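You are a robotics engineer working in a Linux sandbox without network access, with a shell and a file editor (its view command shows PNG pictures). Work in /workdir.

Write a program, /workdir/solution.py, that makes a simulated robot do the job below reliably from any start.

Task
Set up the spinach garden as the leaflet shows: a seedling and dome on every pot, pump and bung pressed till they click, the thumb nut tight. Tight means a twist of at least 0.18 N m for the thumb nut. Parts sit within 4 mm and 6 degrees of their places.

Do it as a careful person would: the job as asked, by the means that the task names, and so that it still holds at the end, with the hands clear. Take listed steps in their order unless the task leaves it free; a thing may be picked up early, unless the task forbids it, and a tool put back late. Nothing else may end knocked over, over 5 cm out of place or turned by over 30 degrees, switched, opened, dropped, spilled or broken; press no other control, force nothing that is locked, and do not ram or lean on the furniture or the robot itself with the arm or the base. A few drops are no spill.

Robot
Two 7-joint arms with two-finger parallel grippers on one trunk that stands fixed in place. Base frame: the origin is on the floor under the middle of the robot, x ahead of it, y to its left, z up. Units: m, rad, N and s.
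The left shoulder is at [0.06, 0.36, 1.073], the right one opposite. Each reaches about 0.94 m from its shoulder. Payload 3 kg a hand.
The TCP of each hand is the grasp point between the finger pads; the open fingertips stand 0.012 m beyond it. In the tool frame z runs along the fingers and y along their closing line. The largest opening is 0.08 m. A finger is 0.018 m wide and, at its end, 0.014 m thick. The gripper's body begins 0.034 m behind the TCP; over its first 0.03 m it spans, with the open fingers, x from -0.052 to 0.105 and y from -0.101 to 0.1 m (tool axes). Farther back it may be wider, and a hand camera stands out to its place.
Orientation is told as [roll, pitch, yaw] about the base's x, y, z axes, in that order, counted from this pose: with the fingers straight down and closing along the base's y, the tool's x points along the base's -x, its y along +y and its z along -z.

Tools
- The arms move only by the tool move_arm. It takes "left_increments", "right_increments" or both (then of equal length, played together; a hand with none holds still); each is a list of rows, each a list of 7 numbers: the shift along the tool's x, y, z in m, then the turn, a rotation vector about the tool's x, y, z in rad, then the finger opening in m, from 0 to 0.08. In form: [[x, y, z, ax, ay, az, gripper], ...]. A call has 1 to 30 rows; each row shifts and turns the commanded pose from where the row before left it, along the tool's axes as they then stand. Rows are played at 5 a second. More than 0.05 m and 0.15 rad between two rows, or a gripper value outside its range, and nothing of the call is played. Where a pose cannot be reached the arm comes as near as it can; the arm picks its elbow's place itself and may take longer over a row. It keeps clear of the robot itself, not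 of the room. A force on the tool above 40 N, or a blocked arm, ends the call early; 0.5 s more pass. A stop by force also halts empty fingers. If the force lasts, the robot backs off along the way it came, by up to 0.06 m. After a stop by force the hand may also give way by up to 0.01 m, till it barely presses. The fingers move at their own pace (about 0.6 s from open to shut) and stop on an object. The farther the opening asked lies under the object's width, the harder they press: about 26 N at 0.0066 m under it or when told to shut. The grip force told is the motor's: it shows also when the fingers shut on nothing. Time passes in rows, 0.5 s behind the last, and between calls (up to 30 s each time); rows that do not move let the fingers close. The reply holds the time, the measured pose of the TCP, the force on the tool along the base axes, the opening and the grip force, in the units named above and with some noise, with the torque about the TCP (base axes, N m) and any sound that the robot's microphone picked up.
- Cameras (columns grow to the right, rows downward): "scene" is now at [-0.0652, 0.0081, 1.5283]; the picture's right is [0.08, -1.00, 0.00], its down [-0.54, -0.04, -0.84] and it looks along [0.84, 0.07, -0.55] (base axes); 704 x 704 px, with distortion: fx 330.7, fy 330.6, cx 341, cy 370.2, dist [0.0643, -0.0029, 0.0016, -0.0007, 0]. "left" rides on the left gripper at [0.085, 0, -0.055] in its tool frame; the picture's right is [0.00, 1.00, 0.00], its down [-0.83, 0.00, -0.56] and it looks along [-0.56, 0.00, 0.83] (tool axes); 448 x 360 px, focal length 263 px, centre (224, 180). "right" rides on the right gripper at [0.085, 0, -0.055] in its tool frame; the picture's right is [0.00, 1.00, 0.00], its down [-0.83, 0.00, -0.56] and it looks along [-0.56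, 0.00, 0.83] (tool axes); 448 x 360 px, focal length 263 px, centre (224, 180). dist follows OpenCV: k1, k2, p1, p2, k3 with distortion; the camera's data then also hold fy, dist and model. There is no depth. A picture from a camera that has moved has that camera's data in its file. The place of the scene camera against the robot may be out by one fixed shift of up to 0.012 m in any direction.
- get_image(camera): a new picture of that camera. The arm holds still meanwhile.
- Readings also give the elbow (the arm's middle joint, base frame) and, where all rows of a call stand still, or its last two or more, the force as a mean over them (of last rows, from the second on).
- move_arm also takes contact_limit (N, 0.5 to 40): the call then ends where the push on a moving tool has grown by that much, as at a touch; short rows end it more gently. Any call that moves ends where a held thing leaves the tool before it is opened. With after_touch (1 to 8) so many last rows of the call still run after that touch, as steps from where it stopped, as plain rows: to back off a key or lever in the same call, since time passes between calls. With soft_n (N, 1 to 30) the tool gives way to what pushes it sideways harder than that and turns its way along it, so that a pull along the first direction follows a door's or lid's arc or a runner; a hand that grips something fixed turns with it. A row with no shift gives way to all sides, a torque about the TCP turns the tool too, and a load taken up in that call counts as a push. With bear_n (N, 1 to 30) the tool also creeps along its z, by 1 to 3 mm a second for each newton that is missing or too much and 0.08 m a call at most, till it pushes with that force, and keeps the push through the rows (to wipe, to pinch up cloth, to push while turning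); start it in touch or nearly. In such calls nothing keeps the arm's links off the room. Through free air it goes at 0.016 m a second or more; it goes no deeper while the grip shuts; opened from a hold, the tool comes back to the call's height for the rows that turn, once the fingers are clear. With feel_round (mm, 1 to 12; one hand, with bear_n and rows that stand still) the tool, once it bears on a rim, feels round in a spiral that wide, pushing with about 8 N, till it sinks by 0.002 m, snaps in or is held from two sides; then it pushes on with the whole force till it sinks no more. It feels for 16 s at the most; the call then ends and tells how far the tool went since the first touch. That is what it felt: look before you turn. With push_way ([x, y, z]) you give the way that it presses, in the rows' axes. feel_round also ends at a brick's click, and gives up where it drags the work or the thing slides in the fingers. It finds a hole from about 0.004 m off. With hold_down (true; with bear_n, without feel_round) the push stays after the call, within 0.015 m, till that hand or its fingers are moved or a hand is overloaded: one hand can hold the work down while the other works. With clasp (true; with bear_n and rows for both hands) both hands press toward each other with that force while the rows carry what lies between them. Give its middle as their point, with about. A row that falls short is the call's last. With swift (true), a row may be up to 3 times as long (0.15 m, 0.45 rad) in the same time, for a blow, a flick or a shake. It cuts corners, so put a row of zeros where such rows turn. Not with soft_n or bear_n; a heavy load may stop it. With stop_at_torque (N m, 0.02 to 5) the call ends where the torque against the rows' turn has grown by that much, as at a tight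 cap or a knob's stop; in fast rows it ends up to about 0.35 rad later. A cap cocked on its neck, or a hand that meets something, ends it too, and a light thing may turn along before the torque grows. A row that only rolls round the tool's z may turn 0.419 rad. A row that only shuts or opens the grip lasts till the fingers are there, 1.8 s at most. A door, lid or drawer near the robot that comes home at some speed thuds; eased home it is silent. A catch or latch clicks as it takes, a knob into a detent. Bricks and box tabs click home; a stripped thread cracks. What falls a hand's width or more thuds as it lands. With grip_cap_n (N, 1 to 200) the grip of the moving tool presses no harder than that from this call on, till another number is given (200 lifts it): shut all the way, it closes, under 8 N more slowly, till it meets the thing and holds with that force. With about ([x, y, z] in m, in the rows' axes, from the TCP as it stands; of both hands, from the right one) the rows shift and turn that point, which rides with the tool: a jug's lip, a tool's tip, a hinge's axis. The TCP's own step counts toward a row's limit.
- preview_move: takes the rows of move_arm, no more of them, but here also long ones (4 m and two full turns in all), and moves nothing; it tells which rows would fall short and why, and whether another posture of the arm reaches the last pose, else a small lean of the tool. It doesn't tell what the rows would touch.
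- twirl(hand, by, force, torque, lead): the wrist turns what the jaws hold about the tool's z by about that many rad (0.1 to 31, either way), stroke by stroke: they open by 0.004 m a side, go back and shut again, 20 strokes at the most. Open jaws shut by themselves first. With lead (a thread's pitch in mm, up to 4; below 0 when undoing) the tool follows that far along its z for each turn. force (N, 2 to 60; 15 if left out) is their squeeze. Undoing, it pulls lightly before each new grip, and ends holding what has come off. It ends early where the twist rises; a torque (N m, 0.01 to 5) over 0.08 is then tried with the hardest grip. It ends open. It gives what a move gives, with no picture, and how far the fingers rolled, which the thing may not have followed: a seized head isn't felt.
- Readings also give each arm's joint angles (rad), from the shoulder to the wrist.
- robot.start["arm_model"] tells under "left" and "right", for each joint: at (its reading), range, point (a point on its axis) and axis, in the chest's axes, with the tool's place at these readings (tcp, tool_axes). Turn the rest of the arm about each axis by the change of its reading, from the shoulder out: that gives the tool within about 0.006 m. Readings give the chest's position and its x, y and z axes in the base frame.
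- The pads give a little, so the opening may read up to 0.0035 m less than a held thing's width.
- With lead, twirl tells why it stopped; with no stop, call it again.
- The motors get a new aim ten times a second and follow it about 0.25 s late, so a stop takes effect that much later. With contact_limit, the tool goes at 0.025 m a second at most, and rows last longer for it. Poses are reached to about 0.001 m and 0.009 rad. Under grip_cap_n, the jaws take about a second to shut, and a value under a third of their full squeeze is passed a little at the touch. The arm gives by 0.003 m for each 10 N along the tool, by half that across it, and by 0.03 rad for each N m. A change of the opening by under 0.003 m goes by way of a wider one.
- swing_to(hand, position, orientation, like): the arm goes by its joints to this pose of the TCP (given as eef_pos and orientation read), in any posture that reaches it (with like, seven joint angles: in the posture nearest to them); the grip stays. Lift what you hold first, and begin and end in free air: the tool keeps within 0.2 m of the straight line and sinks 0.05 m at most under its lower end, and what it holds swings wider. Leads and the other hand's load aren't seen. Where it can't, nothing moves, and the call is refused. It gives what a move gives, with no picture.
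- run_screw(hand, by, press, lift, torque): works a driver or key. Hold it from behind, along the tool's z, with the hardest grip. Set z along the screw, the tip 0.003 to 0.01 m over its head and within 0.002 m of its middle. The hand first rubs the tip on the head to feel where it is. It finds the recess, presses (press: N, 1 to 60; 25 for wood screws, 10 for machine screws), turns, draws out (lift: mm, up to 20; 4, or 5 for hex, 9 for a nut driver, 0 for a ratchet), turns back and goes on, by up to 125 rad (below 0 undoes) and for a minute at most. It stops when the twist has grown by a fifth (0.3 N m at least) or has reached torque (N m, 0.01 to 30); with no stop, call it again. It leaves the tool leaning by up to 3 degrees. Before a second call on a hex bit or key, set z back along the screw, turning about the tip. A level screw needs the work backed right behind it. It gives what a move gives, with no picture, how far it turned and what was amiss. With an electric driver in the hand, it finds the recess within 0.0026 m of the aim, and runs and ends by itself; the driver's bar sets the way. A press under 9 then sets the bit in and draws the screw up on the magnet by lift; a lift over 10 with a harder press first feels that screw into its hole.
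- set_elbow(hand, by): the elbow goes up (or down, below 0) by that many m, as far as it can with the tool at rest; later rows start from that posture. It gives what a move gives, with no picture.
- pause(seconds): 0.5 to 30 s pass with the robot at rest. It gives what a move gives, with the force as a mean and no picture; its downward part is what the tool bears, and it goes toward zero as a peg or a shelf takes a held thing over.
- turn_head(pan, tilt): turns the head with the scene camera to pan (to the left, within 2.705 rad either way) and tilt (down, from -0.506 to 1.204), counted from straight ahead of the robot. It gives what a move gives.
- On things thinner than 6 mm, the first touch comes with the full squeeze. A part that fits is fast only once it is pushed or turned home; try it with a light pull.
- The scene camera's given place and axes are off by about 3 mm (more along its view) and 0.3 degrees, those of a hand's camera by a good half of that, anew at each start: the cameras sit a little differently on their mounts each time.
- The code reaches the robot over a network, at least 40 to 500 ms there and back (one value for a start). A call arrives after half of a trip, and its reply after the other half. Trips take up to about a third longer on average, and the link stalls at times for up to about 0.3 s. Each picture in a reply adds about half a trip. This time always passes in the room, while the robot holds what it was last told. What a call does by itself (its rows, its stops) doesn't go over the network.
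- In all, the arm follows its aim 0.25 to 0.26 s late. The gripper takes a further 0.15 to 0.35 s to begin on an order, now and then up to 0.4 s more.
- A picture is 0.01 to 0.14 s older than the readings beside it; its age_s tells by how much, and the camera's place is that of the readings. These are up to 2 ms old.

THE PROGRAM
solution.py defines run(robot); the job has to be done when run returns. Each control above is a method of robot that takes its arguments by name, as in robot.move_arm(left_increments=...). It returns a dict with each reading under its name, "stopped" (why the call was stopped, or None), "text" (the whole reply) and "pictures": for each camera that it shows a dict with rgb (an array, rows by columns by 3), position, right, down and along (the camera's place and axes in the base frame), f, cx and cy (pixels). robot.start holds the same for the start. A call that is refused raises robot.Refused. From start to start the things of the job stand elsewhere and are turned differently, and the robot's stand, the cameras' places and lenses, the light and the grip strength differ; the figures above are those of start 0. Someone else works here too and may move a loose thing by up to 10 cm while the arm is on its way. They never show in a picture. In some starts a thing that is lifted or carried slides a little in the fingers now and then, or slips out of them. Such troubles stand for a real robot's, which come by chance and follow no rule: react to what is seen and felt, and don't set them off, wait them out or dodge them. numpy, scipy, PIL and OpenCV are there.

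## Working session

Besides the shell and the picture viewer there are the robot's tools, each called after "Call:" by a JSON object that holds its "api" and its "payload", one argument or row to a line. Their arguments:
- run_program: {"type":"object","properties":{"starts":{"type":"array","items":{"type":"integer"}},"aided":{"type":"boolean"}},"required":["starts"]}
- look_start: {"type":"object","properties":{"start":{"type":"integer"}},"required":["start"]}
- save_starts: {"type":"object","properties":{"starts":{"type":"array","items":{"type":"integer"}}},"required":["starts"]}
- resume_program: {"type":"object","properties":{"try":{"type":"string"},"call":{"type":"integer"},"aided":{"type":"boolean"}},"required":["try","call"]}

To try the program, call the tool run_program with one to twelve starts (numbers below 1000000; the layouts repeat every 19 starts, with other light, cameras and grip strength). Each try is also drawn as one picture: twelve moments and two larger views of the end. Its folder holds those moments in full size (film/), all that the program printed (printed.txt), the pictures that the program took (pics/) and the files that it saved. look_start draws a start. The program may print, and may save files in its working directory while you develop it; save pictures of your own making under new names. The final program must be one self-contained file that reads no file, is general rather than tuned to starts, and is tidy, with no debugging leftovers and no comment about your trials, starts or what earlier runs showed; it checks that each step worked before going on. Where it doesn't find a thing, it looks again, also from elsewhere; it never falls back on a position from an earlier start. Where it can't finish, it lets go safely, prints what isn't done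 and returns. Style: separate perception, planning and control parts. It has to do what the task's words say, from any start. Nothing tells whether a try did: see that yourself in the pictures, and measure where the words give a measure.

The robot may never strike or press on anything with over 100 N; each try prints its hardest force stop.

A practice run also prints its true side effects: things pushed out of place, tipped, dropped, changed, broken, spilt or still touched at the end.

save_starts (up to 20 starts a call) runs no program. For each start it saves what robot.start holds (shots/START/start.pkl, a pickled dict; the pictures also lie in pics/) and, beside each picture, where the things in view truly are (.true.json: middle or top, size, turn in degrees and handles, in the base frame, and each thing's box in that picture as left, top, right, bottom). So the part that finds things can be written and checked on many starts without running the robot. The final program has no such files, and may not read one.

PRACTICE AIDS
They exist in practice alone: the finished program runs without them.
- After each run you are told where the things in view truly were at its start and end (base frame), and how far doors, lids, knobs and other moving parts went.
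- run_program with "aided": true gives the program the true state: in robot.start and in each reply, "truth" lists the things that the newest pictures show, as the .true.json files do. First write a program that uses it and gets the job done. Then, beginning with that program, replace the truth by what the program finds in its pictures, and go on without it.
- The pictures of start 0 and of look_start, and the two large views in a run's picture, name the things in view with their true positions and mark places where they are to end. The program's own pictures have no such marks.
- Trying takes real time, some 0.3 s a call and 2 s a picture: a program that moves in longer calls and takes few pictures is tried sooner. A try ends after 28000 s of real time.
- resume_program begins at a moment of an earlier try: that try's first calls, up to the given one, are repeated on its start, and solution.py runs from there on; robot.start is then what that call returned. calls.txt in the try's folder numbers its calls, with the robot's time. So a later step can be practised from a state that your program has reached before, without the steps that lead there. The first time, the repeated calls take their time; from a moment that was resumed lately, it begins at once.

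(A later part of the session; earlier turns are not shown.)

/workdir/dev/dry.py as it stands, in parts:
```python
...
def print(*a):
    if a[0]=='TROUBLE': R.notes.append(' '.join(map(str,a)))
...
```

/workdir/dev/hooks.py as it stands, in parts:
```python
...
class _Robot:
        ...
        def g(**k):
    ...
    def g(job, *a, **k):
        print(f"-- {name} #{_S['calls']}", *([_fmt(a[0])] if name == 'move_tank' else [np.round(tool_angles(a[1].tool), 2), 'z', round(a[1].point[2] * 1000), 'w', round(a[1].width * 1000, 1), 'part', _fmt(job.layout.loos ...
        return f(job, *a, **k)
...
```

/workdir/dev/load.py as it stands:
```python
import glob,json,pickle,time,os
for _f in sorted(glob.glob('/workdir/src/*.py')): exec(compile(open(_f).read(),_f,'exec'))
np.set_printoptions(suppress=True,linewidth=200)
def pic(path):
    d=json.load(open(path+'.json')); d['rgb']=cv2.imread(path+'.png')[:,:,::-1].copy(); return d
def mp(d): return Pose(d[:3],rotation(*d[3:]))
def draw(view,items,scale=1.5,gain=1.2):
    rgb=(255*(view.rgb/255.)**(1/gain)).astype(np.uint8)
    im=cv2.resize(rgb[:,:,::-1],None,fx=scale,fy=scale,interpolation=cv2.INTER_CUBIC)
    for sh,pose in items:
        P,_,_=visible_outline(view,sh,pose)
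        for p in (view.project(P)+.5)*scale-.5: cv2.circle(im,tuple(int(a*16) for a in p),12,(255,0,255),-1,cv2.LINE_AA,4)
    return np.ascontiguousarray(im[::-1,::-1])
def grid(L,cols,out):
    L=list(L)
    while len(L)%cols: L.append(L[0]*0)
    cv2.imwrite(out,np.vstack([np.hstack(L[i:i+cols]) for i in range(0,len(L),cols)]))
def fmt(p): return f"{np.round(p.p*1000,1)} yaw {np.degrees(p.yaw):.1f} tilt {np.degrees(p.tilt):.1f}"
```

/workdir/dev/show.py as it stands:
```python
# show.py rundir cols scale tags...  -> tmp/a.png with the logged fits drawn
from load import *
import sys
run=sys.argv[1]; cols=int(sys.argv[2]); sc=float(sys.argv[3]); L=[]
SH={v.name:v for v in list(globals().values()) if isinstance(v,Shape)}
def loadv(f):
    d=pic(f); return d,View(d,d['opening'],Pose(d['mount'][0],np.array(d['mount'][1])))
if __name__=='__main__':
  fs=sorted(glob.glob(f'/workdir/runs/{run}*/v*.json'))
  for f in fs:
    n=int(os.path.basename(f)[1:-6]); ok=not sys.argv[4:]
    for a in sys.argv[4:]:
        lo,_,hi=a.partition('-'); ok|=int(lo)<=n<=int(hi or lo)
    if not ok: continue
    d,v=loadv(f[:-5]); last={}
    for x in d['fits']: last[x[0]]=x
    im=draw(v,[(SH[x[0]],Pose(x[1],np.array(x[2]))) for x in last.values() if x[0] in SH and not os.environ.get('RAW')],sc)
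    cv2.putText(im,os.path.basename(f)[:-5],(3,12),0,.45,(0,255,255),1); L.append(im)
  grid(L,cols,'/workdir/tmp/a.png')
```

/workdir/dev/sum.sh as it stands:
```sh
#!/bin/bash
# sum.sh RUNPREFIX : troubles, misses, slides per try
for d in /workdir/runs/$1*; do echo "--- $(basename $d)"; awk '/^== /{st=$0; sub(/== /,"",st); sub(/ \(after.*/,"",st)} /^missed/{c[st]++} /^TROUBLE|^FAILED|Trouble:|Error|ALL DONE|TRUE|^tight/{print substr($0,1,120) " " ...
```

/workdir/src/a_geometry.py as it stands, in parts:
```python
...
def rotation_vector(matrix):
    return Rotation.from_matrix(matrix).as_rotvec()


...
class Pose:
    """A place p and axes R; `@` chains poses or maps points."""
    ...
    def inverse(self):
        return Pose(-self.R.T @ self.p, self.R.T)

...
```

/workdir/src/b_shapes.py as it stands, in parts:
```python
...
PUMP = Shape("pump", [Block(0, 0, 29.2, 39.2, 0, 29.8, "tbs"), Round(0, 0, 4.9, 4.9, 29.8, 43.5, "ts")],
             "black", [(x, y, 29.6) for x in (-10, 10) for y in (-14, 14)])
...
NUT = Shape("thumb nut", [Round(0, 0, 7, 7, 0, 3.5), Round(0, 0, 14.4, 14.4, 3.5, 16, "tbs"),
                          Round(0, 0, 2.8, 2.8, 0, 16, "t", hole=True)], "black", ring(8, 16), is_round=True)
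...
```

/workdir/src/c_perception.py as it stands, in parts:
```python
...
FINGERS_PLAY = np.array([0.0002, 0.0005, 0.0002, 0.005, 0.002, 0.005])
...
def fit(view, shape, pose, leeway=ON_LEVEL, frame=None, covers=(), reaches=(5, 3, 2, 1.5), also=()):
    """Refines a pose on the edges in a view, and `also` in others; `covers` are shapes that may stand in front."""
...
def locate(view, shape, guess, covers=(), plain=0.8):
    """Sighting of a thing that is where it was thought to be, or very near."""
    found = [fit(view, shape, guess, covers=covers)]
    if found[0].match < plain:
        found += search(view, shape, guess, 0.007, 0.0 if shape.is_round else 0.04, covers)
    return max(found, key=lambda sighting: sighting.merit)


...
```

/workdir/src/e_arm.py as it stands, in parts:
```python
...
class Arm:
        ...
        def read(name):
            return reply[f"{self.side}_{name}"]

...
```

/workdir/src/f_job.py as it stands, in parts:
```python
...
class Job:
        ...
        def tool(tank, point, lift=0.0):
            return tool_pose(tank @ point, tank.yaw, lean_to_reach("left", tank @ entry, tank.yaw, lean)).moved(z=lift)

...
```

```bash
cd /workdir/runs; bash ../dev/sum.sh 042_start12[2-5] | cut -c1-200 | grep -v "^tight.*;"; for s in 116 121 122; do grep -B4 "^TROUBLE.*slipped" 042_start$s/printed.txt | cut -c1-170 | sed -e 's/ey-.*//' ; done; echo; echo "low force while narrow:"; grep -H -E "w[0-9.]+/0\.[0-9]" 042_start*/printed.txt | awk '1' > /dev/null; python3 - <<'E'
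import re,glob
for f in sorted(glob.glob('/workdir/runs/04[2]*/printed.txt')+glob.glob('/workdir/runs/03[0-3]*/printed.txt')):
    held={}
    for l in open(f):
        m=re.match(r'\s+#(\d+) t\S+ ([lr]) (\S+) (\{.*?\})? ?p.* w([\d.]+)/([\d.]+)',l)
        if not m: continue
        n,h,rows,opt,w,F=m.groups(); w=float(w);F=float(F)
        if opt and 'grip_cap' in opt: held[h]=(w,F) if F>3 else None; continue
        if held.get(h) and F<.6*held[h][1]: print(f.split('/')[-2],n,h,rows,held[h],w,F)
E
```

```text
--- 042_start122
TROUBLE pump it slipped out of the fingers #21
seedling 1 0.4     slid [ 0.  -0.8 -1.1] 0.016 0.83 0.47 #151
TROUBLE dome 1 it slipped out of the fingers #207
TROUBLE post the right arm did not get where it was sent (stopped in row 11 (right hand): the force on the tool passed i #285
TROUBLE post it slipped out of the fingers #286
tight 0.0 0.28 #415
ALL DONE #428
pump it slipped out of the fingers #21; dome 1 it slipped out of the fingers #207; post the right arm did not get where  #428
misses: thumb nut x1; lamp x1;  hunts: pump x7; dome 1 x3; thumb nut x1; post x3;  calls #428
  #274 look v274l tool-reading [ 0.11  0.27 -0.01] [ 0.2  1.4 -1.6]
    fit lamp: [819.6 313.7 747.5] y0.3 t0.0 d[ 1.   0.4 -0.6] m0.90 v0.39
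  #275 t504.9 l 2  p[863.8, 313.7, 780.1] o[0.0, -0.152, 0.012] F[-0.3, 0.1, -0.5] M[-0.01, -0.01, 0.02] w21.8/0.2 ey0.33 q[0.1, 0.8, 0.0] 
  #276 t506.0 l 9 {'contact_limit': 2} p[863.7, 313.7, 779.6] o[0.0, -0.152, 0.012] F[-0.3, -0.3, 0.0] M[0.03, 0.02, -0.04] w0.0/31.7 ey0.33 q[0.1, 0.8, 0.0] ["stopped in
TROUBLE lamp it slipped out of the fingers
  #247 look v247r tool-reading [ 0.24 -0.28 -0.18] [-1.2  0.5 -2.2]
    fit seedling: [ 684.9 -339.   749.1] y0.7 t3.3 d[-0.1  1.7  1.2] m0.79 v0.50
  #248 t446.6 r 2  p[684.7, -341.2, 818.8] o[0.0, 0.002, 1.578] F[0.9, -0.5, -0.8] M[0.02, -0.01, 0.01] w22.6/9.7 
  #249 t449.9 r 16  p[663.7, -127.9, 895.7] o[0.004, 0.0, 1.574] F[-0.8, 1.3, -0.5] M[-0.14, -0.05, 0.0] w6.8/0.1 
TROUBLE seedling 3 it slipped out of the fingers
    rest 0.86 35
    fit tank: [643.   26.4 740. ] y0.1 t0.0 d[ 0.2  0.1 -0. ] m0.92 v0.65
    search r7 0.3s tank: [643.   26.4 740. ] y0.1 t0.0 d[ 0.2  0.1 -0. ] m0.92 v0.65
  #21 t49.9 r 4  p[606.4, 27.1, 811.6] o[0.0, 0.0, 0.007] F[-0.3, -0.9, 0.2] M[0.01, 0.02, -0.01] w0.0/23.5 
TROUBLE pump it slipped out of the fingers
--
  #205 look v205r tool-reading [ 0.06  0.29 -0.35] [ 2.2 -0.5  0. ]
    fit dome: [ 745.7 -160.3  747.4] y-1.0 t0.5 d[ 0.1  0.3 -0.3] m0.78 v0.69
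  #206 t417.5 r 2  p[745.5, -161.0, 802.2] o[0.0, 0.002, 1.555] F[-0.9, -0.9, -0.6] M[0.05, 0.02, 0.01] w42.3/8.8 
  #207 t420.1 r 16  p[770.1, -34.0, 857.1] o[-0.006, 0.0, 1.548] F[-0.1, 1.5, 1.2] M[-0.14, -0.01, 0.05] w24.0/0.1 
TROUBLE dome 1 it slipped out of the fingers
--
  #284 t580.0 r 6  p[878.0, -265.7, 962.9] o[0.002, -0.3, -0.011] F[0.3, 0.3, 0.4] M[0.01, -0.01, 0.0] w18.3/0.1 
  #285 t583.6 r 18  p[758.3, -108.1, 997.7] o[-0.004, -0.333, -0.01] F[0.9, -4.2, 3.6] M[-0.16, -0.02, -0.04] w6.6/30.0 
TROUBLE post the right arm did not get where it was sent (stopped in row 11 (right hand): the force on the tool passed its limit at 40 N (the readings are from after the 
  #286 t584.8 r 2  p[757.3, -106.3, 1013.0] o[0.002, -0.33, -0.009] F[0.1, -0.3, 1.0] M[0.0, 0.03, -0.01] w0.0/23.5 
TROUBLE post it slipped out of the fingers

low force while narrow:
032_start104 85 r 7 (33.2, 38.4) 48.2 0.1
032_start104 86 r 1 (33.2, 38.4) 48.2 0.0
032_start104 87 r 9 (33.2, 38.4) 48.2 0.0
032_start104 89 r 21 (33.2, 38.4) 79.9 0.1
032_start104 91 r 18 (33.2, 38.4) 79.9 0.1
032_start104 93 r 12 (33.2, 38.4) 47.9 0.1
032_start104 95 r 1 (33.2, 38.4) 47.9 0.1
032_start104 96 r 4 (33.2, 38.4) 47.9 0.1
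032_start104 131 r 14 (33.5, 38.2) 48.3 0.1
032_start104 132 r 1 (33.5, 38.2) 48.3 0.0
032_start104 133 r 14 (33.5, 38.2) 48.3 0.1
032_start104 135 r 21 (33.5, 38.2) 79.9 0.1
032_start104 137 r 21 (33.5, 38.2) 48.0 0.0
032_start104 139 r 1 (33.5, 38.2) 48.0 0.2
032_start104 140 r 4 (33.5, 38.2) 48.0 0.1
032_start104 175 r 6 (22.6, 9.8) 37.5 0.1
032_start104 176 r 2 (22.6, 9.8) 37.5 0.1
032_start104 177 r 8 (22.6, 9.8) 37.5 0.2
032_start104 179 r 20 (22.6, 9.8) 79.8 0.1
032_start104 181 r 18 (22.6, 9.8) 79.8 0.2
032_start104 183 r 19 (22.6, 9.8) 38.2 0.0
032_start104 184 r 1 (22.6, 9.8) 38.2 0.0
032_start104 185 r 16 (22.6, 9.8) 79.4 0.0
032_start104 186 r 1 (22.6, 9.8) 79.4 0.2
032_start104 187 r 16 (22.6, 9.8) 79.4 0.0
032_start104 188 r 16 (22.6, 9.8) 39.0 0.1
032_start104 190 r 10 (22.6, 9.8) 38.7 0.0
032_start104 192 r 10 (22.6, 9.8) 38.7 0.0
032_start104 194 r 10 (22.6, 9.8) 40.4 2.0
032_start104 196 r 10 (22.6, 9.8) 38.1 0.1
032_start104 198 r 10 (22.6, 9.8) 37.6 0.0
032_start104 200 r 2 (22.6, 9.8) 37.6 0.0
032_start104 201 r 11 (22.6, 9.8) 37.6 0.0
032_start104 203 r 10 (22.6, 9.8) 37.6 0.0
032_start104 205 r 10 (22.6, 9.8) 37.6 0.0
032_start104 207 r 10 (22.6, 9.8) 37.6 0.0
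032_start104 209 r 1 (22.6, 9.8) 37.6 0.1
032_start104 210 r 21 (22.6, 9.8) 37.6 0.1
032_start104 211 r 2 (22.6, 9.8) 37.6 0.1
032_start104 212 r 11 (22.6, 9.8) 37.6 0.0
032_start104 214 r 1 (22.6, 9.8) 37.6 0.2
032_start104 215 r 17 (22.6, 9.8) 37.2 0.1
032_start104 216 r 3 (22.6, 9.8) 37.5 0.0
032_start104 217 r 8 (22.6, 9.8) 37.5 0.1
032_start104 219 r 1 (22.6, 9.8) 37.5 0.1
032_start104 220 r 21 (22.6, 9.8) 37.5 0.1
032_start104 221 r 2 (22.6, 9.8) 37.5 0.1
032_start104 222 r 8 (22.6, 9.8) 37.5 0.0
032_start104 224 r 1 (22.6, 9.8) 37.5 0.1
032_start104 225 r 21 (22.6, 9.8) 37.5 0.0
033_start108 17 r 3 (9.3, 39.0) 24.1 0.0
033_start108 18 r 6 (9.3, 39.0) 24.1 0.1
033_start108 20 r 1 (9.3, 39.0) 24.1 0.1
033_start108 21 r 6 (9.3, 39.0) 24.1 0.1
033_start110 16 r 3 (9.2, 44.1) 24.0 0.0
033_start110 17 r 7 (9.2, 44.1) 24.0 0.0
033_start110 19 r 1 (9.2, 44.1) 24.0 0.1
033_start110 20 r 6 (9.2, 44.1) 24.0 0.0
033_start111 17 r 1 (8.9, 39.5) 24.1 0.0
033_start111 18 r 13 (8.9, 39.5) 24.1 0.1
033_start111 20 r 13 (8.9, 39.5) 80.0 0.2
033_start111 22 r 18 (8.9, 39.5) 80.0 0.1
033_start111 24 r 28 (8.9, 39.5) 80.0 0.0
033_start111 26 r 15 (8.9, 39.5) 80.0 0.0
033_start111 28 r 18 (8.9, 39.5) 80.0 0.1
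033_start111 30 r 22 (8.9, 39.5) 23.6 0.0
033_start111 32 r 12 (8.9, 39.5) 79.9 0.0
033_start111 34 r 18 (8.9, 39.5) 79.9 0.0
033_start111 36 r 28 (8.9, 39.5) 79.9 0.1
033_start111 38 r 15 (8.9, 39.5) 79.9 0.1
033_start111 40 r 18 (8.9, 39.5) 79.9 0.0
033_start111 42 r 28 (8.9, 39.5) 79.9 0.1
033_start111 44 r 20 (8.9, 39.5) 79.9 0.0
033_start111 46 r 18 (8.9, 39.5) 79.9 0.0
033_start111 47 r 1 (8.9, 39.5) 79.9 0.0
033_start111 48 r 28 (8.9, 39.5) 23.9 0.2
033_start111 49 r 2 (8.9, 39.5) 23.9 0.0
033_start111 50 r 30 (8.9, 39.5) 23.9 0.0
033_start111 51 r 3 (8.9, 39.5) 23.9 0.0
033_start111 53 r 30 (8.9, 39.5) 80.0 0.0
033_start111 54 r 5 (8.9, 39.5) 80.0 0.1
033_start111 56 r 18 (8.9, 39.5) 80.0 0.0
033_start111 58 r 18 (8.9, 39.5) 80.0 0.1
033_start111 60 r 18 (8.9, 39.5) 80.0 0.1
033_start111 62 r 28 (8.9, 39.5) 80.0 0.0
033_start111 64 r 20 (8.9, 39.5) 80.0 0.2
033_start111 66 r 18 (8.9, 39.5) 80.0 0.0
033_start111 67 r 1 (8.9, 39.5) 80.0 0.1
033_start111 68 r 13 (8.9, 39.5) 80.0 0.1
033_start111 69 r 1 (8.9, 39.5) 80.0 0.0
033_start111 70 r 24 (8.9, 39.5) 24.0 0.1
033_start111 72 r 30 (8.9, 39.5) 80.0 0.0
033_start111 73 r 5 (8.9, 39.5) 80.0 0.1
033_start111 75 r 18 (8.9, 39.5) 80.0 0.0
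033_start111 77 r 28 (8.9, 39.5) 80.0 0.0
033_start111 79 r 14 (8.9, 39.5) 80.0 0.0
033_start111 81 r 18 (8.9, 39.5) 80.0 0.0
033_start111 83 r 28 (8.9, 39.5) 80.0 0.0
033_start111 85 r 20 (8.9, 39.5) 80.0 0.1
033_start111 87 r 18 (8.9, 39.5) 80.0 0.0
033_start111 88 r 1 (8.9, 39.5) 80.0 0.1
033_start111 89 r 13 (8.9, 39.5) 80.0 0.1
033_start111 90 r 1 (8.9, 39.5) 80.0 0.0
033_start111 91 r 24 (8.9, 39.5) 23.8 0.1
033_start111 93 r 30 (8.9, 39.5) 80.0 0.1
033_start111 94 r 6 (8.9, 39.5) 80.0 0.0
033_start111 96 r 18 (8.9, 39.5) 80.0 0.1
033_start111 98 r 28 (8.9, 39.5) 80.0 0.2
033_start111 100 r 14 (8.9, 39.5) 80.0 0.1
033_start111 102 r 18 (8.9, 39.5) 80.0 0.1
033_start111 104 r 28 (8.9, 39.5) 80.0 0.0
033_start111 106 r 20 (8.9, 39.5) 80.0 0.0
033_start111 108 r 18 (8.9, 39.5) 80.0 0.0
033_start112 237 r 16 (42.1, 8.9) 27.9 0.1
033_start112 238 r 1 (42.1, 8.9) 57.9 0.1
033_start112 239 r 16 (42.1, 8.9) 57.9 0.1
033_start112 241 r 23 (42.1, 8.9) 79.7 0.0
033_start112 243 r 18 (42.1, 8.9) 79.7 0.0
033_start112 245 r 23 (42.1, 8.9) 58.9 0.0
033_start112 247 r 3 (42.1, 8.9) 58.9 0.0
033_start112 248 r 16 (42.1, 8.9) 58.9 0.1
042_start116 275 l 2 (31.6, 41.5) 21.8 0.2
042_start116 277 l 4 (31.6, 41.5) 45.7 0.1
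042_start116 278 l 6 (31.6, 41.5) 79.8 0.0
042_start116 280 l 2 (31.6, 41.5) 45.7 0.0
042_start116 281 l 6 (31.6, 41.5) 45.7 0.1
042_start121 249 r 16 (22.6, 9.3) 6.8 0.1
042_start121 250 r 1 (22.6, 9.3) 37.9 0.0
042_start121 251 r 12 (22.6, 9.3) 37.9 0.1
042_start121 253 r 21 (22.6, 9.3) 80.2 0.0
042_start121 255 r 21 (22.6, 9.3) 38.1 0.1
042_start121 257 r 1 (22.6, 9.3) 38.1 0.0
042_start121 258 r 9 (22.6, 9.3) 38.1 0.1
042_start122 22 r 3 (9.1, 30.0) 24.1 0.1
042_start122 23 r 19 (9.1, 30.0) 24.1 0.0
042_start122 25 r 22 (9.1, 30.0) 79.9 0.1
042_start122 27 r 18 (9.1, 30.0) 79.9 0.0
042_start122 29 r 22 (9.1, 30.0) 23.3 0.1
042_start122 31 r 1 (9.1, 30.0) 23.3 0.1
042_start122 32 r 6 (9.1, 30.0) 23.3 0.0
042_start122 207 r 16 (42.1, 9.0) 24.0 0.1
042_start122 208 r 2 (42.1, 9.0) 58.1 0.0
042_start122 209 r 9 (42.1, 9.0) 58.1 0.1
042_start122 211 r 21 (42.1, 9.0) 80.0 0.2
042_start122 213 r 18 (42.1, 9.0) 80.0 0.0
042_start122 215 r 10 (42.1, 9.0) 58.2 0.0
042_start122 217 r 1 (42.1, 9.0) 58.2 0.0
042_start122 218 r 8 (42.1, 9.0) 58.2 0.0
042_start122 284 r 6 (17.6, 30.1) 18.3 0.1
042_start122 287 r 1 (17.6, 30.1) 32.2 0.2
042_start122 288 r 12 (17.6, 30.1) 32.2 0.2
042_start122 290 r 15 (17.6, 30.1) 80.0 0.0
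042_start122 292 r 18 (17.6, 30.1) 80.0 0.1
042_start122 294 r 30 (17.6, 30.1) 31.7 0.1
042_start122 296 r 1 (17.6, 30.1) 31.7 0.0
042_start122 297 r 13 (17.6, 30.1) 31.7 0.1
```

```bash
cd /workdir/runs; sed -n '/^== pump/,/^== review/p' 042_start121/printed.txt | cut -c1-175 | sed -e 's/ey-.*q\[[^]]*\]//' | head -42; cd ../dev; python3 show.py 042_start121 4 0.9 14-62
```

```text
== pump (after call 11)
-- hover #11 [0.01 0.   0.  ] z 44 w 9.8 part [ 820.1 -406.3  748. ] y0.7 t0.0 [False, 0, 0]
  #12 t36.2 r 22  p[820.1, -405.8, 824.3] o[0.002, -0.002, 0.014] F[0.29, 0.04, -0.41] M[0.0, 0.0, 0.0] w23.8/0.1  
  #13 look v013r tool-reading [-0.09 -0.18 -0.13] [-1.8 -0.  -0.9]
    fit pump: [ 821.1 -405.7  748. ] y0.8 t0.0 d[ 1.   0.6 -0. ] m0.94 v1.00
  #14 t37.5 r 1  p[821.4, -405.8, 811.9] o[0.002, -0.004, 0.014] F[0.5, -0.3, 0.6] M[-0.02, -0.02, 0.04] w23.8/0.0  
  #15 t39.4 r 6 {'contact_limit': 3.0} p[821.9, -405.6, 791.4] o[0.002, -0.002, 0.014] F[1.4, 0.0, -0.5] M[0.0, 0.0, 0.0] w23.8/0.0  
  #16 t40.7 r 1 {'grip_cap_n': 200} p[821.8, -405.5, 791.2] o[0.002, -0.002, 0.014] F[0.2, -0.13, -0.13] M[0.01, -0.01, 0.01] w9.1/40.4  
  #17 look v017r tool-reading [-0.11  0.04  0.05] [-2.   0.2 -0.6]
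    fit pump: [ 821.3 -405.6  748.2] y0.5 t1.1 d[ 0.3 -0.2  0.1] m0.83 v0.57
  #18 t42.1 r 2  p[821.6, -405.6, 806.0] o[0.0, -0.002, 0.014] F[0.3, -0.3, -1.3] M[0.01, -0.02, -0.07] w9.1/40.0  
  #19 t47.6 r 22  p[613.6, -3.9, 875.6] o[0.001, -0.002, 0.005] F[-0.41, 0.53, -0.41] M[0.0, 0.05, 0.0] w8.5/40.5  
  #20 look v020r tool-reading [ 0.17 -0.23 -0.19] [-0.6  0.7 -0.9]
    rest 0.5 36
    slid [-0.3  0.7  1. ] 0.03 0.68 0.54
    fit tank: [649.8  -2.7 740. ] y0.3 t0.0 d[ 0.2  0.3 -0. ] m0.88 v0.63
    search r7 0.2s tank: [649.8  -2.7 740. ] y0.3 t0.0 d[ 0.2  0.3 -0. ] m0.88 v0.63
  #21 t49.8 r 4  p[613.3, -3.3, 812.1] o[0.001, -0.002, 0.005] F[-0.2, 1.2, -0.5] M[0.02, 0.0, -0.03] w8.5/39.9  
  #22 t52.4 r 21 {'contact_limit': 3.0} p[613.7, -3.7, 800.6] o[0.0, -0.002, 0.005] F[-0.2, -0.2, -0.8] M[-0.03, 0.01, 0.04] w8.4/40.2  ["stopped in ro
gap pump 9.4
  #23 t55.4 r 20 {'contact_limit': 15} p[614.9, -2.6, 799.3] o[0.0, -0.005, 0.007] F[1.1, 0.5, -0.6] M[0.02, 0.04, 0.02] w8.4/39.7  ["stopped in row 11
pressed pump 8.1
missed [0.6 0.3] [0. 0.]
  #24 t56.3 r 1  p[613.7, -3.1, 810.4] o[0.0, 0.0, 0.007] F[1.0, -0.6, -1.1] M[-0.03, 0.04, -0.02] w8.8/40.1  
  #25 look v025r tool-reading [-0.26  0.02 -0.  ] [-0.1  1.2 -2. ]
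    rest 0.14 36
    slid [-3.2  0.2 -1.9] 0.073 0.54 0.13
  #26 t57.6 r 1  p[612.3, -3.0, 811.6] o[0.0, 0.002, 0.007] F[-0.5, -0.3, -0.6] M[-0.02, 0.02, -0.04] w8.8/39.5  
  #27 t60.1 r 21 {'contact_limit': 3.0} p[612.0, -3.1, 800.3] o[0.003, 0.002, 0.007] F[-0.1, 2.4, -0.5] M[0.06, 0.02, 0.05] w8.8/40.0  ["stopped in row
gap pump 9.1
  #28 t63.3 r 20 {'contact_limit': 15} p[616.1, -2.0, 797.8] o[0.005, -0.004, 0.007] F[0.3, 1.1, 0.5] M[-0.01, -0.01, -0.01] w8.8/40.5  ["stopped in ro
pressed pump 6.6
missed [1.7 1.1] [-0.8 -0.4]
  #29 t64.2 r 1  p[616.0, -2.8, 810.4] o[0.003, -0.004, 0.005] F[-0.5, 0.8, -0.9] M[0.0, 0.04, -0.03] w8.8/40.2  
  #30 look v030r tool-reading [0.21 0.   0.21] [ 0.9  0.3 -0.5]
    rest 0.25 36
    slid [-10.2   0.    1.4] 0.226 0.55 0.13
  #31 t65.5 r 1  p[614.0, -2.8, 810.6] o[0.005, -0.004, 0.007] F[0.0, 0.0, -0.8] M[0.02, 0.0, 0.02] w8.8/40.7  
  #32 t67.9 r 20 {'contact_limit': 3.0} p[614.6, -2.2, 799.0] o[0.007, -0.004, 0.005] F[-1.6, 1.4, -0.4] M[0.03, -0.01, -0.01] w8.8/39.8  ["stopped in 
gap pump 7.8
  #33 t71.4 r 18 {'contact_limit': 15} p[616.2, -2.3, 796.9] o[0.009, -0.009, 0.005] F[1.9, 0.4, 0.5] M[0.0, -0.06, 0.04] w8.8/39.9  ["stopped in row 1
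pressed pump 5.7
```

View /workdir/tmp/a.png

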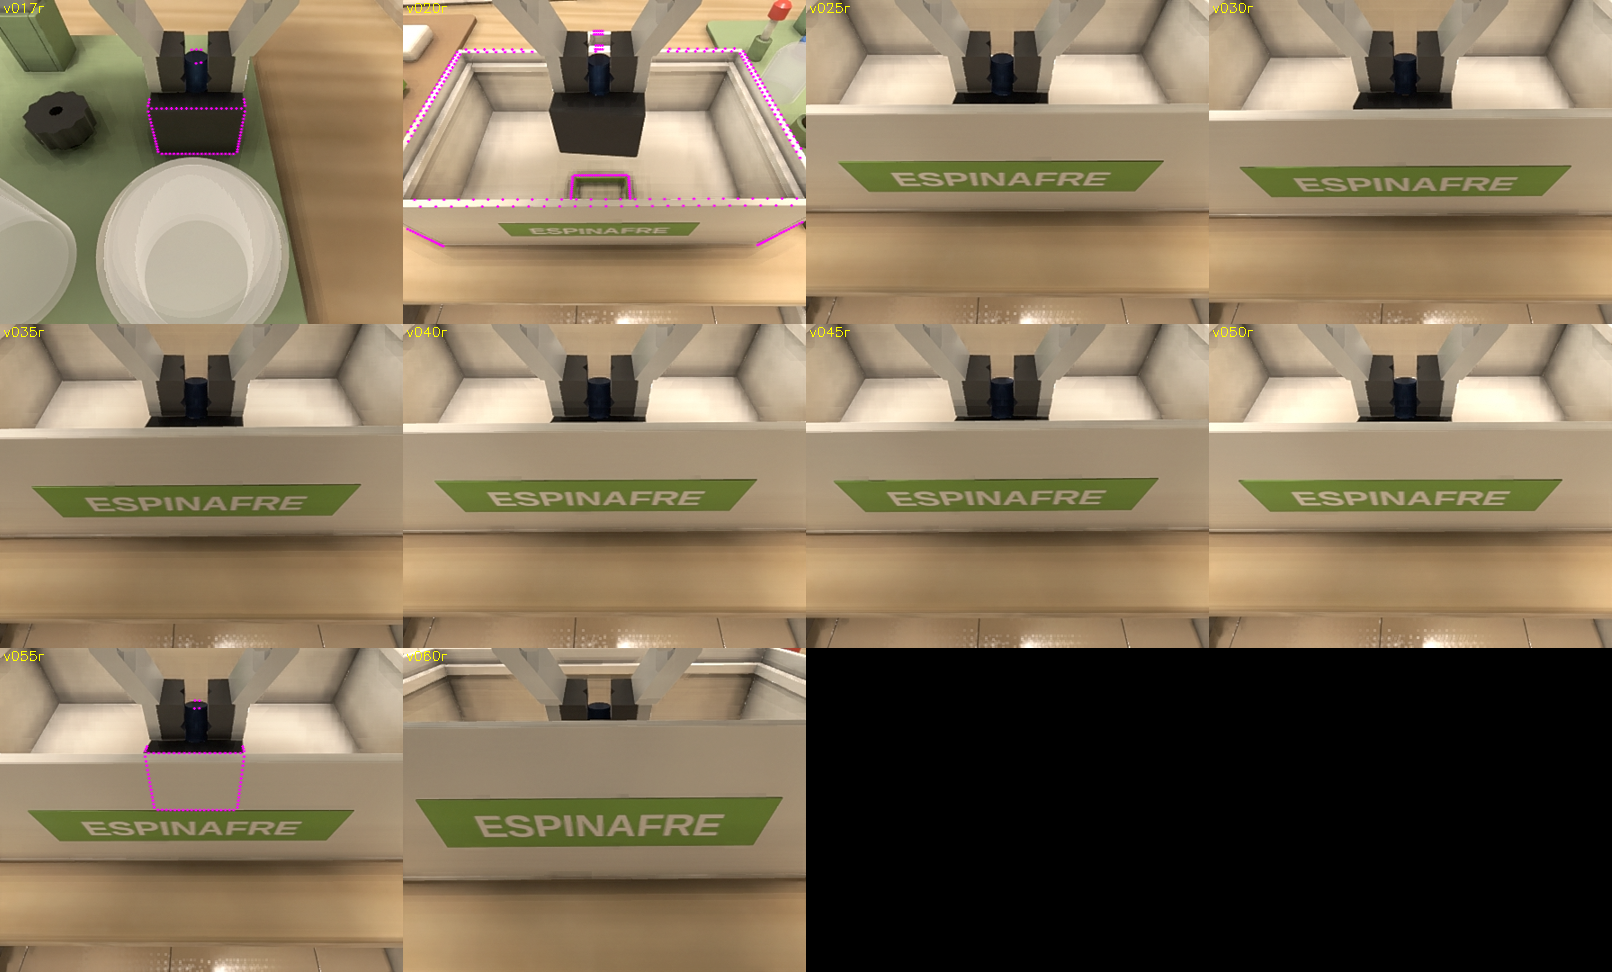

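```bash
cd /workdir/runs; c(){ cut -c1-190 | sed -e 's/ey-*[0-9.]* q\[[^]]*\]//' -e 's/tool-reading.*//'; }; echo 115; grep -A19 -m1 "^tight" 042_start115/printed.txt | c | tail -9; echo 125; grep -A19 -m1 "^tight" 042_start125/printed.txt | c| tail -12; echo 119;  grep -B7 -A3 -m1 "^tight" 042_start119/printed.txt | c; echo 116; sed -n '/^== lamp/,/^== thumb/p' 042_start116/printed.txt | c | sed -n '22,60p'
```

```text
115
  #375 t750.5 r 3  p[727.7, 9.6, 1019.7] o[0.005, 0.003, -0.196] F[0.7, 0.6, 0.2] M[0.0, 0.04, -0.01] w42.5/0.0  
  #376 look v376r 
    fit thumb nut: [725.6   9.2 959.4] y0.3 t0.0 d[-1.6 -0.1  0. ] m0.47 v1.00
seen thumb nut [-1.6 -0.1  0. ] 0.0 0.47 1.0
TROUBLE thumb nut it does not sit in its place
  #377 t751.7 r 1  p[726.0, 9.2, 1050.1] o[0.005, 0.003, -0.196] F[0.0, 0.0, -1.2] M[-0.02, -0.01, 0.02] w42.5/0.0  
-- hover #377 [ 0.  0. -0.] z 17 w 28.8 part [727.2   9.3 959.4] y0.3 t0.0 [False, 0, 0]
  #378 t753.7 r 6  p[726.5, 9.3, 1036.8] o[-0.003, 0.002, 0.004] F[0.21, -0.25, -0.18] M[0.02, 0.0, 0.01] w42.5/0.1  
  #379 look v379r 
125
  #374 look v374r 
    fit lamp: [657.7  -6.6 937.3] y2.4 t3.3 d[ 3.4 -2.2 -2.4] m0.79 v0.34
  #375 t726.5 r 1 {'grip_cap_n': 200} p[722.7, -3.1, 979.8] o[0.0, -0.002, -0.225] F[-0.33, -0.01, -0.05] M[0.0, -0.02, -0.01] w42.8/0.0  
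  #376 t727.6 r 3  p[723.3, -3.1, 1020.4] o[0.0, -0.004, -0.225] F[-1.3, 0.7, -0.1] M[0.0, -0.06, 0.02] w42.8/0.0  
  #377 look v377r 
    fit thumb nut: [720.1  -3.7 959.4] y1.2 t0.0 d[-1.6 -0.6 -0. ] m0.48 v1.00
seen thumb nut [-1.6 -0.6 -0. ] 0.0 0.48 1.0
TROUBLE thumb nut it does not sit in its place
  #378 t728.6 r 1  p[722.5, -2.8, 1051.4] o[0.0, -0.004, -0.225] F[0.3, 1.0, -2.0] M[0.02, -0.01, 0.0] w42.8/0.0  
-- hover #378 [ 0.02 -0.    0.  ] z 17 w 28.8 part [721.7  -3.1 959.4] y1.2 t0.0 [False, 0, 0]
  #379 t730.7 r 7  p[722.6, -3.2, 1036.5] o[0.0, -0.002, 0.014] F[0.07, -0.32, -0.48] M[0.01, -0.01, -0.02] w42.8/0.1  
  #380 look v380r 
119
  #388 t904.6 r 26 {'stop_at_torque': 0.1} p[733.7, 8.5, 976.8] o[-0.003, -0.002, 2.137] F[1.0, 0.0, 0.5] M[-0.07, -0.02, -0.07] w29.7/21.8  ['stopped in row 2 (rig
  #389 t906.5 r 4  p[733.1, 8.2, 977.0] o[-0.007, -0.002, 2.066] F[0.28, 0.41, -0.09] M[-0.02, -0.04, 0.0] w29.7/21.9  
  #390 t908.2 r 4  p[733.4, 8.3, 977.0] o[-0.007, -0.002, 1.983] F[0.58, 0.67, -0.01] M[0.04, 0.02, 0.1] w29.3/22.3  
  #391 t910.0 r 4  p[733.6, 8.3, 977.0] o[-0.005, -0.002, 1.903] F[0.23, 0.02, 0.03] M[-0.02, 0.01, 0.04] w28.6/21.7  
  #392 t911.8 r 4  p[733.7, 8.7, 976.9] o[-0.005, -0.002, 1.829] F[0.88, 0.81, 0.06] M[-0.02, 0.0, 0.25] w28.5/22.4  
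  #393 t913.6 r 4  p[733.8, 8.7, 976.9] o[-0.004, -0.002, 1.756] F[0.2, 0.41, -0.02] M[0.0, 0.0, 0.32] w28.6/22.2  
  #394 t915.0 r 2  p[733.8, 8.7, 976.9] o[-0.004, -0.002, 1.752] F[0.03, 0.45, -0.1] M[-0.01, 0.0, 0.21] w28.6/21.8  
tight 0.0 0.21
  #395 t917.0 r 5  p[733.8, 8.8, 976.8] o[-0.005, -0.002, 1.791] F[-0.39, 0.04, 1.92] M[0.0, -0.03, -0.01] w28.6/22.1  
  #396 look v396r 
    fit lamp: [666.4  14.1 940.9] y-3.9 t1.1 d[1.7 3.8 1.2] m0.85 v0.33
116
  #282 t514.7 l 1 {'grip_cap_n': 200} p[865.9, 313.8, 764.2] o[-0.002, -0.147, 0.012] F[0.03, -0.1, 0.04] M[-0.09, 0.0, 0.02] w31.6/41.2  
  #283 look v283l 
    fit lamp: [823.2 313.  747. ] y0.7 t0.3 d[ 3.2 -0.3 -1. ] m0.65 v0.41
  #284 t515.9 l 2  p[865.9, 313.4, 778.5] o[-0.002, -0.148, 0.012] F[0.5, 0.8, -0.5] M[0.03, -0.04, 0.05] w31.6/40.9  
  #285 t521.0 l 20  p[710.4, -4.6, 1001.7] o[-0.002, -0.147, 0.012] F[0.01, 0.17, -0.82] M[0.0, -0.02, -0.04] w31.7/41.1  
  #286 look v286l 
    rest 0.2 44
    slid [  2.2   0.2 -10.4] 0.105 0.6 0.07
    fit lamp: [666.8  -5.  974.9] y0.6 t5.9 d[ 0.   0.1 -0. ] m0.73 v0.42
  #287 t523.2 l 5  p[710.3, -4.4, 1007.3] o[0.0, -0.042, 0.011] F[0.15, 0.12, -1.09] M[-0.01, -0.04, -0.02] w31.7/41.1  
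  #288 look v288l 
    rest 0.96 68
  #289 look v289r 
    fit tank with its deck: [641.5  -3.1 740. ] y1.9 t0.0 d[-3.3  1.2  0. ] m0.48 v0.53
    search r7 0.2s tank with its deck: [641.3  -3.2 740. ] y2.0 t0.0 d[-3.5  1.1  0. ] m0.45 v0.53
    search r120 0.7s tank with its deck: [660.2 -12.5 740. ] y-8.5 t0.0 d[15.4 -8.2  0. ] m0.58 v1.00
  #290 t526.5 l 6  p[725.2, -23.2, 1008.1] o[0.004, -0.044, -0.149] F[-0.24, -0.24, -0.88] M[-0.02, -0.05, 0.01] w31.7/40.9  
  #291 look v291l 
    rest 0.97 68
  #292 look v292r 
    fit tank with its deck: [660.2 -12.5 740. ] y-8.5 t0.0 d[-0.  0.  0.] m0.89 v0.54
    search r7 0.1s tank with its deck: [660.2 -12.5 740. ] y-8.5 t0.0 d[-0.  0.  0.] m0.89 v0.54
  #293 t528.0 l 1  p[724.5, -23.0, 989.9] o[0.004, -0.044, -0.149] F[-0.3, 0.4, -0.7] M[-0.03, -0.01, 0.0] w31.7/41.3  
  #294 t530.4 l 23 {'contact_limit': 3.0} p[725.3, -23.0, 981.6] o[0.003, -0.045, -0.148] F[0.5, 0.4, 0.6] M[0.0, -0.1, 0.0] w31.7/41.1  ["stopped in row 8 (left hand
gap lamp 18.2
missed [ 0.8 -0.6] [0. 0.]
  #295 t531.2 l 1  p[724.3, -22.6, 991.3] o[0.004, -0.043, -0.148] F[0.6, 0.3, -2.3] M[-0.04, -0.06, 0.0] w31.7/40.5  
  #296 look v296l 
    rest 0.99 68
  #297 t532.2 l 1  p[723.8, -22.0, 992.8] o[0.002, -0.045, -0.148] F[0.0, -0.4, -1.1] M[0.0, -0.03, -0.01] w31.7/40.7  
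  #298 t534.7 l 24 {'contact_limit': 3.0} p[723.9, -21.9, 981.6] o[0.002, -0.045, -0.148] F[-0.2, 0.7, 0.7] M[-0.05, -0.08, 0.04] w31.7/41.5  ["stopped in row 9 (left
gap lamp 18.2
missed [-0.6  0.5] [-0.8  0.4]
  #299 t535.6 l 1  p[723.5, -21.4, 990.6] o[0.003, -0.043, -0.148] F[0.0, 0.1, -1.8] M[-0.02, -0.06, 0.02] w31.7/40.8  
  #300 look v300l 
    rest 0.97 68
  #301 t536.6 l 1  p[723.4, -23.7, 990.4] o[0.003, -0.043, -0.148] F[0.3, 0.3, -1.2] M[-0.02, -0.02, 0.0] w31.7/41.3  
  #302 t541.2 l 23 {'contact_limit': 3.0} p[724.2, -23.8, 964.2] o[0.004, -0.045, -0.149] F[-0.7, -0.4, 0.1] M[-0.03, -0.06, 0.02] w31.7/41.1  ["stopped in row 20 (le
gap lamp 0.8
```

```bash
cd /workdir/dev; python3 - <<'E'
from show import *
import re
L=[]
for r,ns in (('042_start115',None),('042_start125',None)):
    t=open(f'/workdir/runs/{r}/printed.txt').read()
    i=t.index('TROUBLE thumb nut'); tag=re.findall(r'look (v\d+r)',t[:i])[-1]
    d,v=loadv(f'/workdir/runs/{r}/{tag}')
    L.append(draw(v,[(SH[x[0]],Pose(x[1],np.array(x[2]))) for x in d['fits']],1.2))
for tag in ('v283l','v286l'):
    import glob
for f in sorted(glob.glob('/workdir/runs/042_start116/v2[89]*.json'))[:4]:
    d,v=loadv(f[:-5]); im=draw(v,[(SH[x[0]],Pose(x[1],np.array(x[2]))) for x in d['fits'][-1:]],1.2); cv2.putText(im,f[-10:-5],(3,12),0,.45,(0,255,255),1); L.append(im)
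grid(L,3,'/workdir/tmp/a.png')
E
```

```text
Traceback (most recent call last):
  File "<stdin>", line 1, in <module>
  File "/workdir/dev/show.py", line 4, in <module>
    run=sys.argv[1]; cols=int(sys.argv[2]); sc=float(sys.argv[3]); L=[]
        ~~~~~~~~^^^
IndexError: list index out of range
```

View /workdir/tmp/a.png

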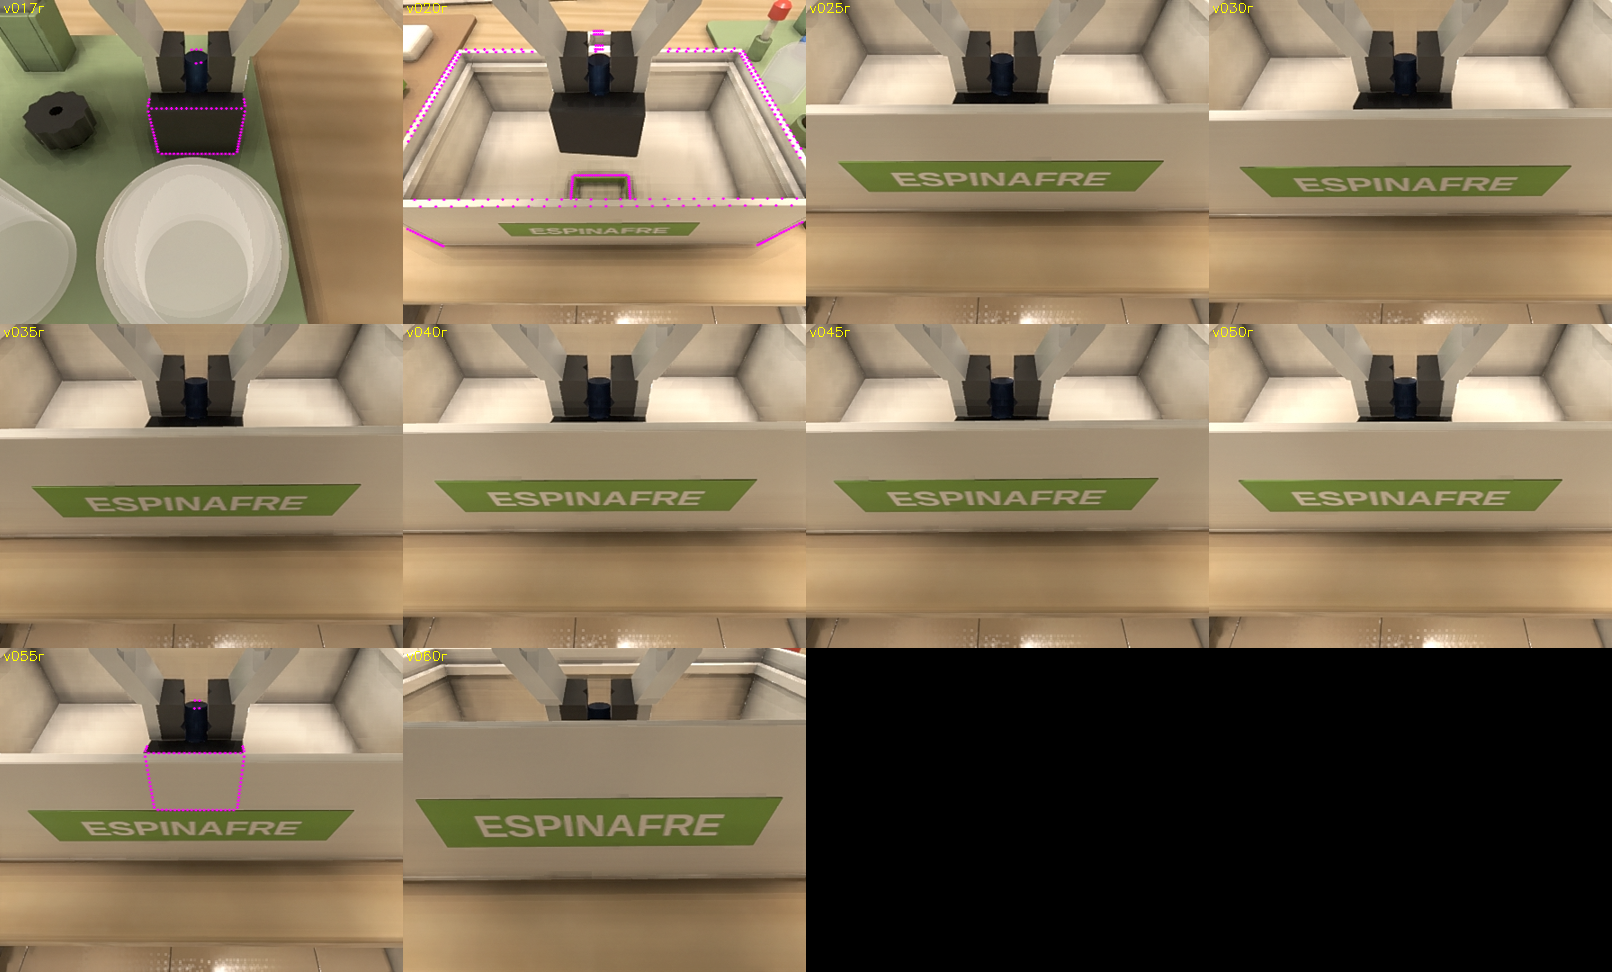

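```bash
cd /workdir/dev; sed -i 's/^run=sys.argv\[1\]; cols=int(sys.argv\[2\]); sc=float(sys.argv\[3\]); L=\[\]$//; s/^  fs=sorted(glob.glob/  run=sys.argv[1]; cols=int(sys.argv[2]); sc=float(sys.argv[3]); L=[]\n  fs=sorted(glob.glob/' show.py; cat > t21.py <<'E'
from show import *
import re
for r in sorted(glob.glob('/workdir/runs/042_*')):
    t=open(f'{r}/printed.txt').read()
    i=t.index('seen thumb nut'); tag=re.findall(r'look (v\d+r)',t[:i])[-1]
    d,v=loadv(f'{r}/{tag}'); x=d['fits'][-1]; g=Pose(x[5],np.array(x[6]))
    s=locate(v,NUT,g); s2=fit(v,NUT,g,reaches=(8,5,3,2,1.5))
    print(r[-3:],round(x[3],2),'locate',round(s.match,2),np.round((s.pose.p-g.p)*1000,1),'wide',round(s2.match,2),np.round((s2.pose.p-g.p)*1000,1))
print('pump')
for r in sorted(glob.glob('/workdir/runs/042_*')):
    t=open(f'{r}/printed.txt').read(); t=t[t.index('== pump'):]
    tags=re.findall(r'look (v\d+r)',t)[:3]
    d0,v0=loadv(f'{r}/{tags[1]}'); x=d0['fits'][-1]; grip=v0.tool.inverse()@Pose(x[5],np.array(x[6]))
    out=[]
    for tag in tags[1:]:
        d,v=loadv(f'{r}/{tag}'); held=v.tool@grip
        s=fit(v,PUMP,held,np.array([.0007,.0005,.002,.005,.03,.1]),v.tool,reaches=(5,3,2,1.5)); u=fit(v,PUMP,held,FINGERS_PLAY,v.tool,reaches=(2,1.5))
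        out.append(f"{np.round((s.pose.p-held.p)*1000,1)} {np.round(rotation_vector(s.pose.R@held.R.T),3)} m{s.merit:.2f} u{u.merit:.2f}")
    print(r[-3:],' | '.join(out))
E
python3 t21.py
```

```text
114 0.56 locate 0.58 [-1.4 -0.3  0. ] wide 0.57 [-1.4 -0.4  0. ]
115 0.47 locate 0.47 [-1.7 -0.   0. ] wide 0.47 [-1.7 -0.1  0. ]
116 0.63 locate 0.64 [-1.5 -0.1  0. ] wide 0.63 [-1.5 -0.1  0. ]
117 0.63 locate 0.64 [-1.  -0.5  0. ] wide 0.65 [-1.  -0.6  0. ]
118 0.65 locate 0.67 [-1.9  0.3  0. ] wide 0.66 [-1.9  0.3  0. ]
119 0.68 locate 0.69 [-0.7 -1.1 -0. ] wide 0.68 [-0.7 -1.1 -0. ]
120 0.57 locate 0.57 [-1.2 -0.   0. ] wide 0.6 [-1.3 -0.1  0. ]
121 0.63 locate 0.64 [-1.3  0.1  0. ] wide 0.65 [-1.3  0.1  0. ]
122 0.61 locate 0.61 [-1.3 -0.2  0. ] wide 0.61 [-1.3 -0.2  0. ]
123 0.6 locate 0.62 [-1.6 -0.2 -0. ] wide 0.61 [-1.7 -0.1 -0. ]
124 0.56 locate 0.58 [-0.7 -1.2  0. ] wide 0.57 [-0.7 -1.1  0. ]
125 0.48 locate 0.52 [-1.8 -0.5  0. ] wide 0.48 [-1.7 -0.6 -0. ]
pump
114 [ 0.7 -0.1  1. ] [-0.002  0.005  0.005] m0.91 u0.39 | [ 0.5 -0.1  1.1] [-0.001  0.008  0.005] m0.94 u0.38
115 [1.1 0.2 0.1] [ 0.003 -0.028 -0.004] m0.78 u0.72 | [0.9 0.1 0.3] [ 0.    -0.014 -0.003] m0.84 u0.53
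116 [0.2 0.  0.7] [-0.     0.01  -0.001] m0.89 u0.75 | [-0.   0.  -0.3] [-0.     0.004 -0.048] m0.80 u0.57
117 [0.  0.2 0.8] [ 0.002  0.006 -0.014] m0.88 u0.84 | [0.  0.2 0.8] [ 0.002 -0.002 -0.005] m0.89 u0.90
118 [ 0.3 -0.2  0.2] [-0.001  0.001 -0.003] m0.82 u0.84 | [ 0.  -0.1  0.5] [-0.    -0.004 -0.004] m0.86 u0.86
119 [0.  0.1 0.6] [ 0.001  0.014 -0.005] m0.85 u0.78 | [-0.3  0.1  0.8] [ 0.001  0.017 -0.007] m0.85 u0.79
120 [ 1.  -0.1  0.4] [-0.002 -0.02   0.006] m0.85 u0.47 | [ 0.  -0.2  1.4] [-0.001  0.011 -0.005] m0.87 u0.33
121 [ 0.1 -0.2  0.5] [-0.001  0.01  -0.005] m0.81 u0.79 | [-0.  -0.  -0.4] [-0.     0.004 -0.078] m0.80 u0.54
122 [ 0.6 -0.1  0.3] [-0.001 -0.002 -0.   ] m0.90 u0.89 | [ 0.5 -0.1  0.5] [-0.001 -0.019 -0.001] m0.86 u0.83
123 [ 0.3 -0.2  0.7] [-0.001  0.006 -0.004] m0.87 u0.76 | [-0.  -0.1  1.2] [-0.001  0.005 -0.002] m0.88 u0.73
124 [-0.1 -0.2  0.2] [-0.002  0.006  0.003] m0.81 u0.78 | [-0.2 -0.1  0.6] [-0.001  0.004 -0.   ] m0.84 u0.81
125 [0.5 0.2 0.6] [ 0.001  0.003 -0.009] m0.76 u0.72 | [0.4 0.2 1. ] [ 0.001  0.006 -0.006] m0.84 u0.40
```

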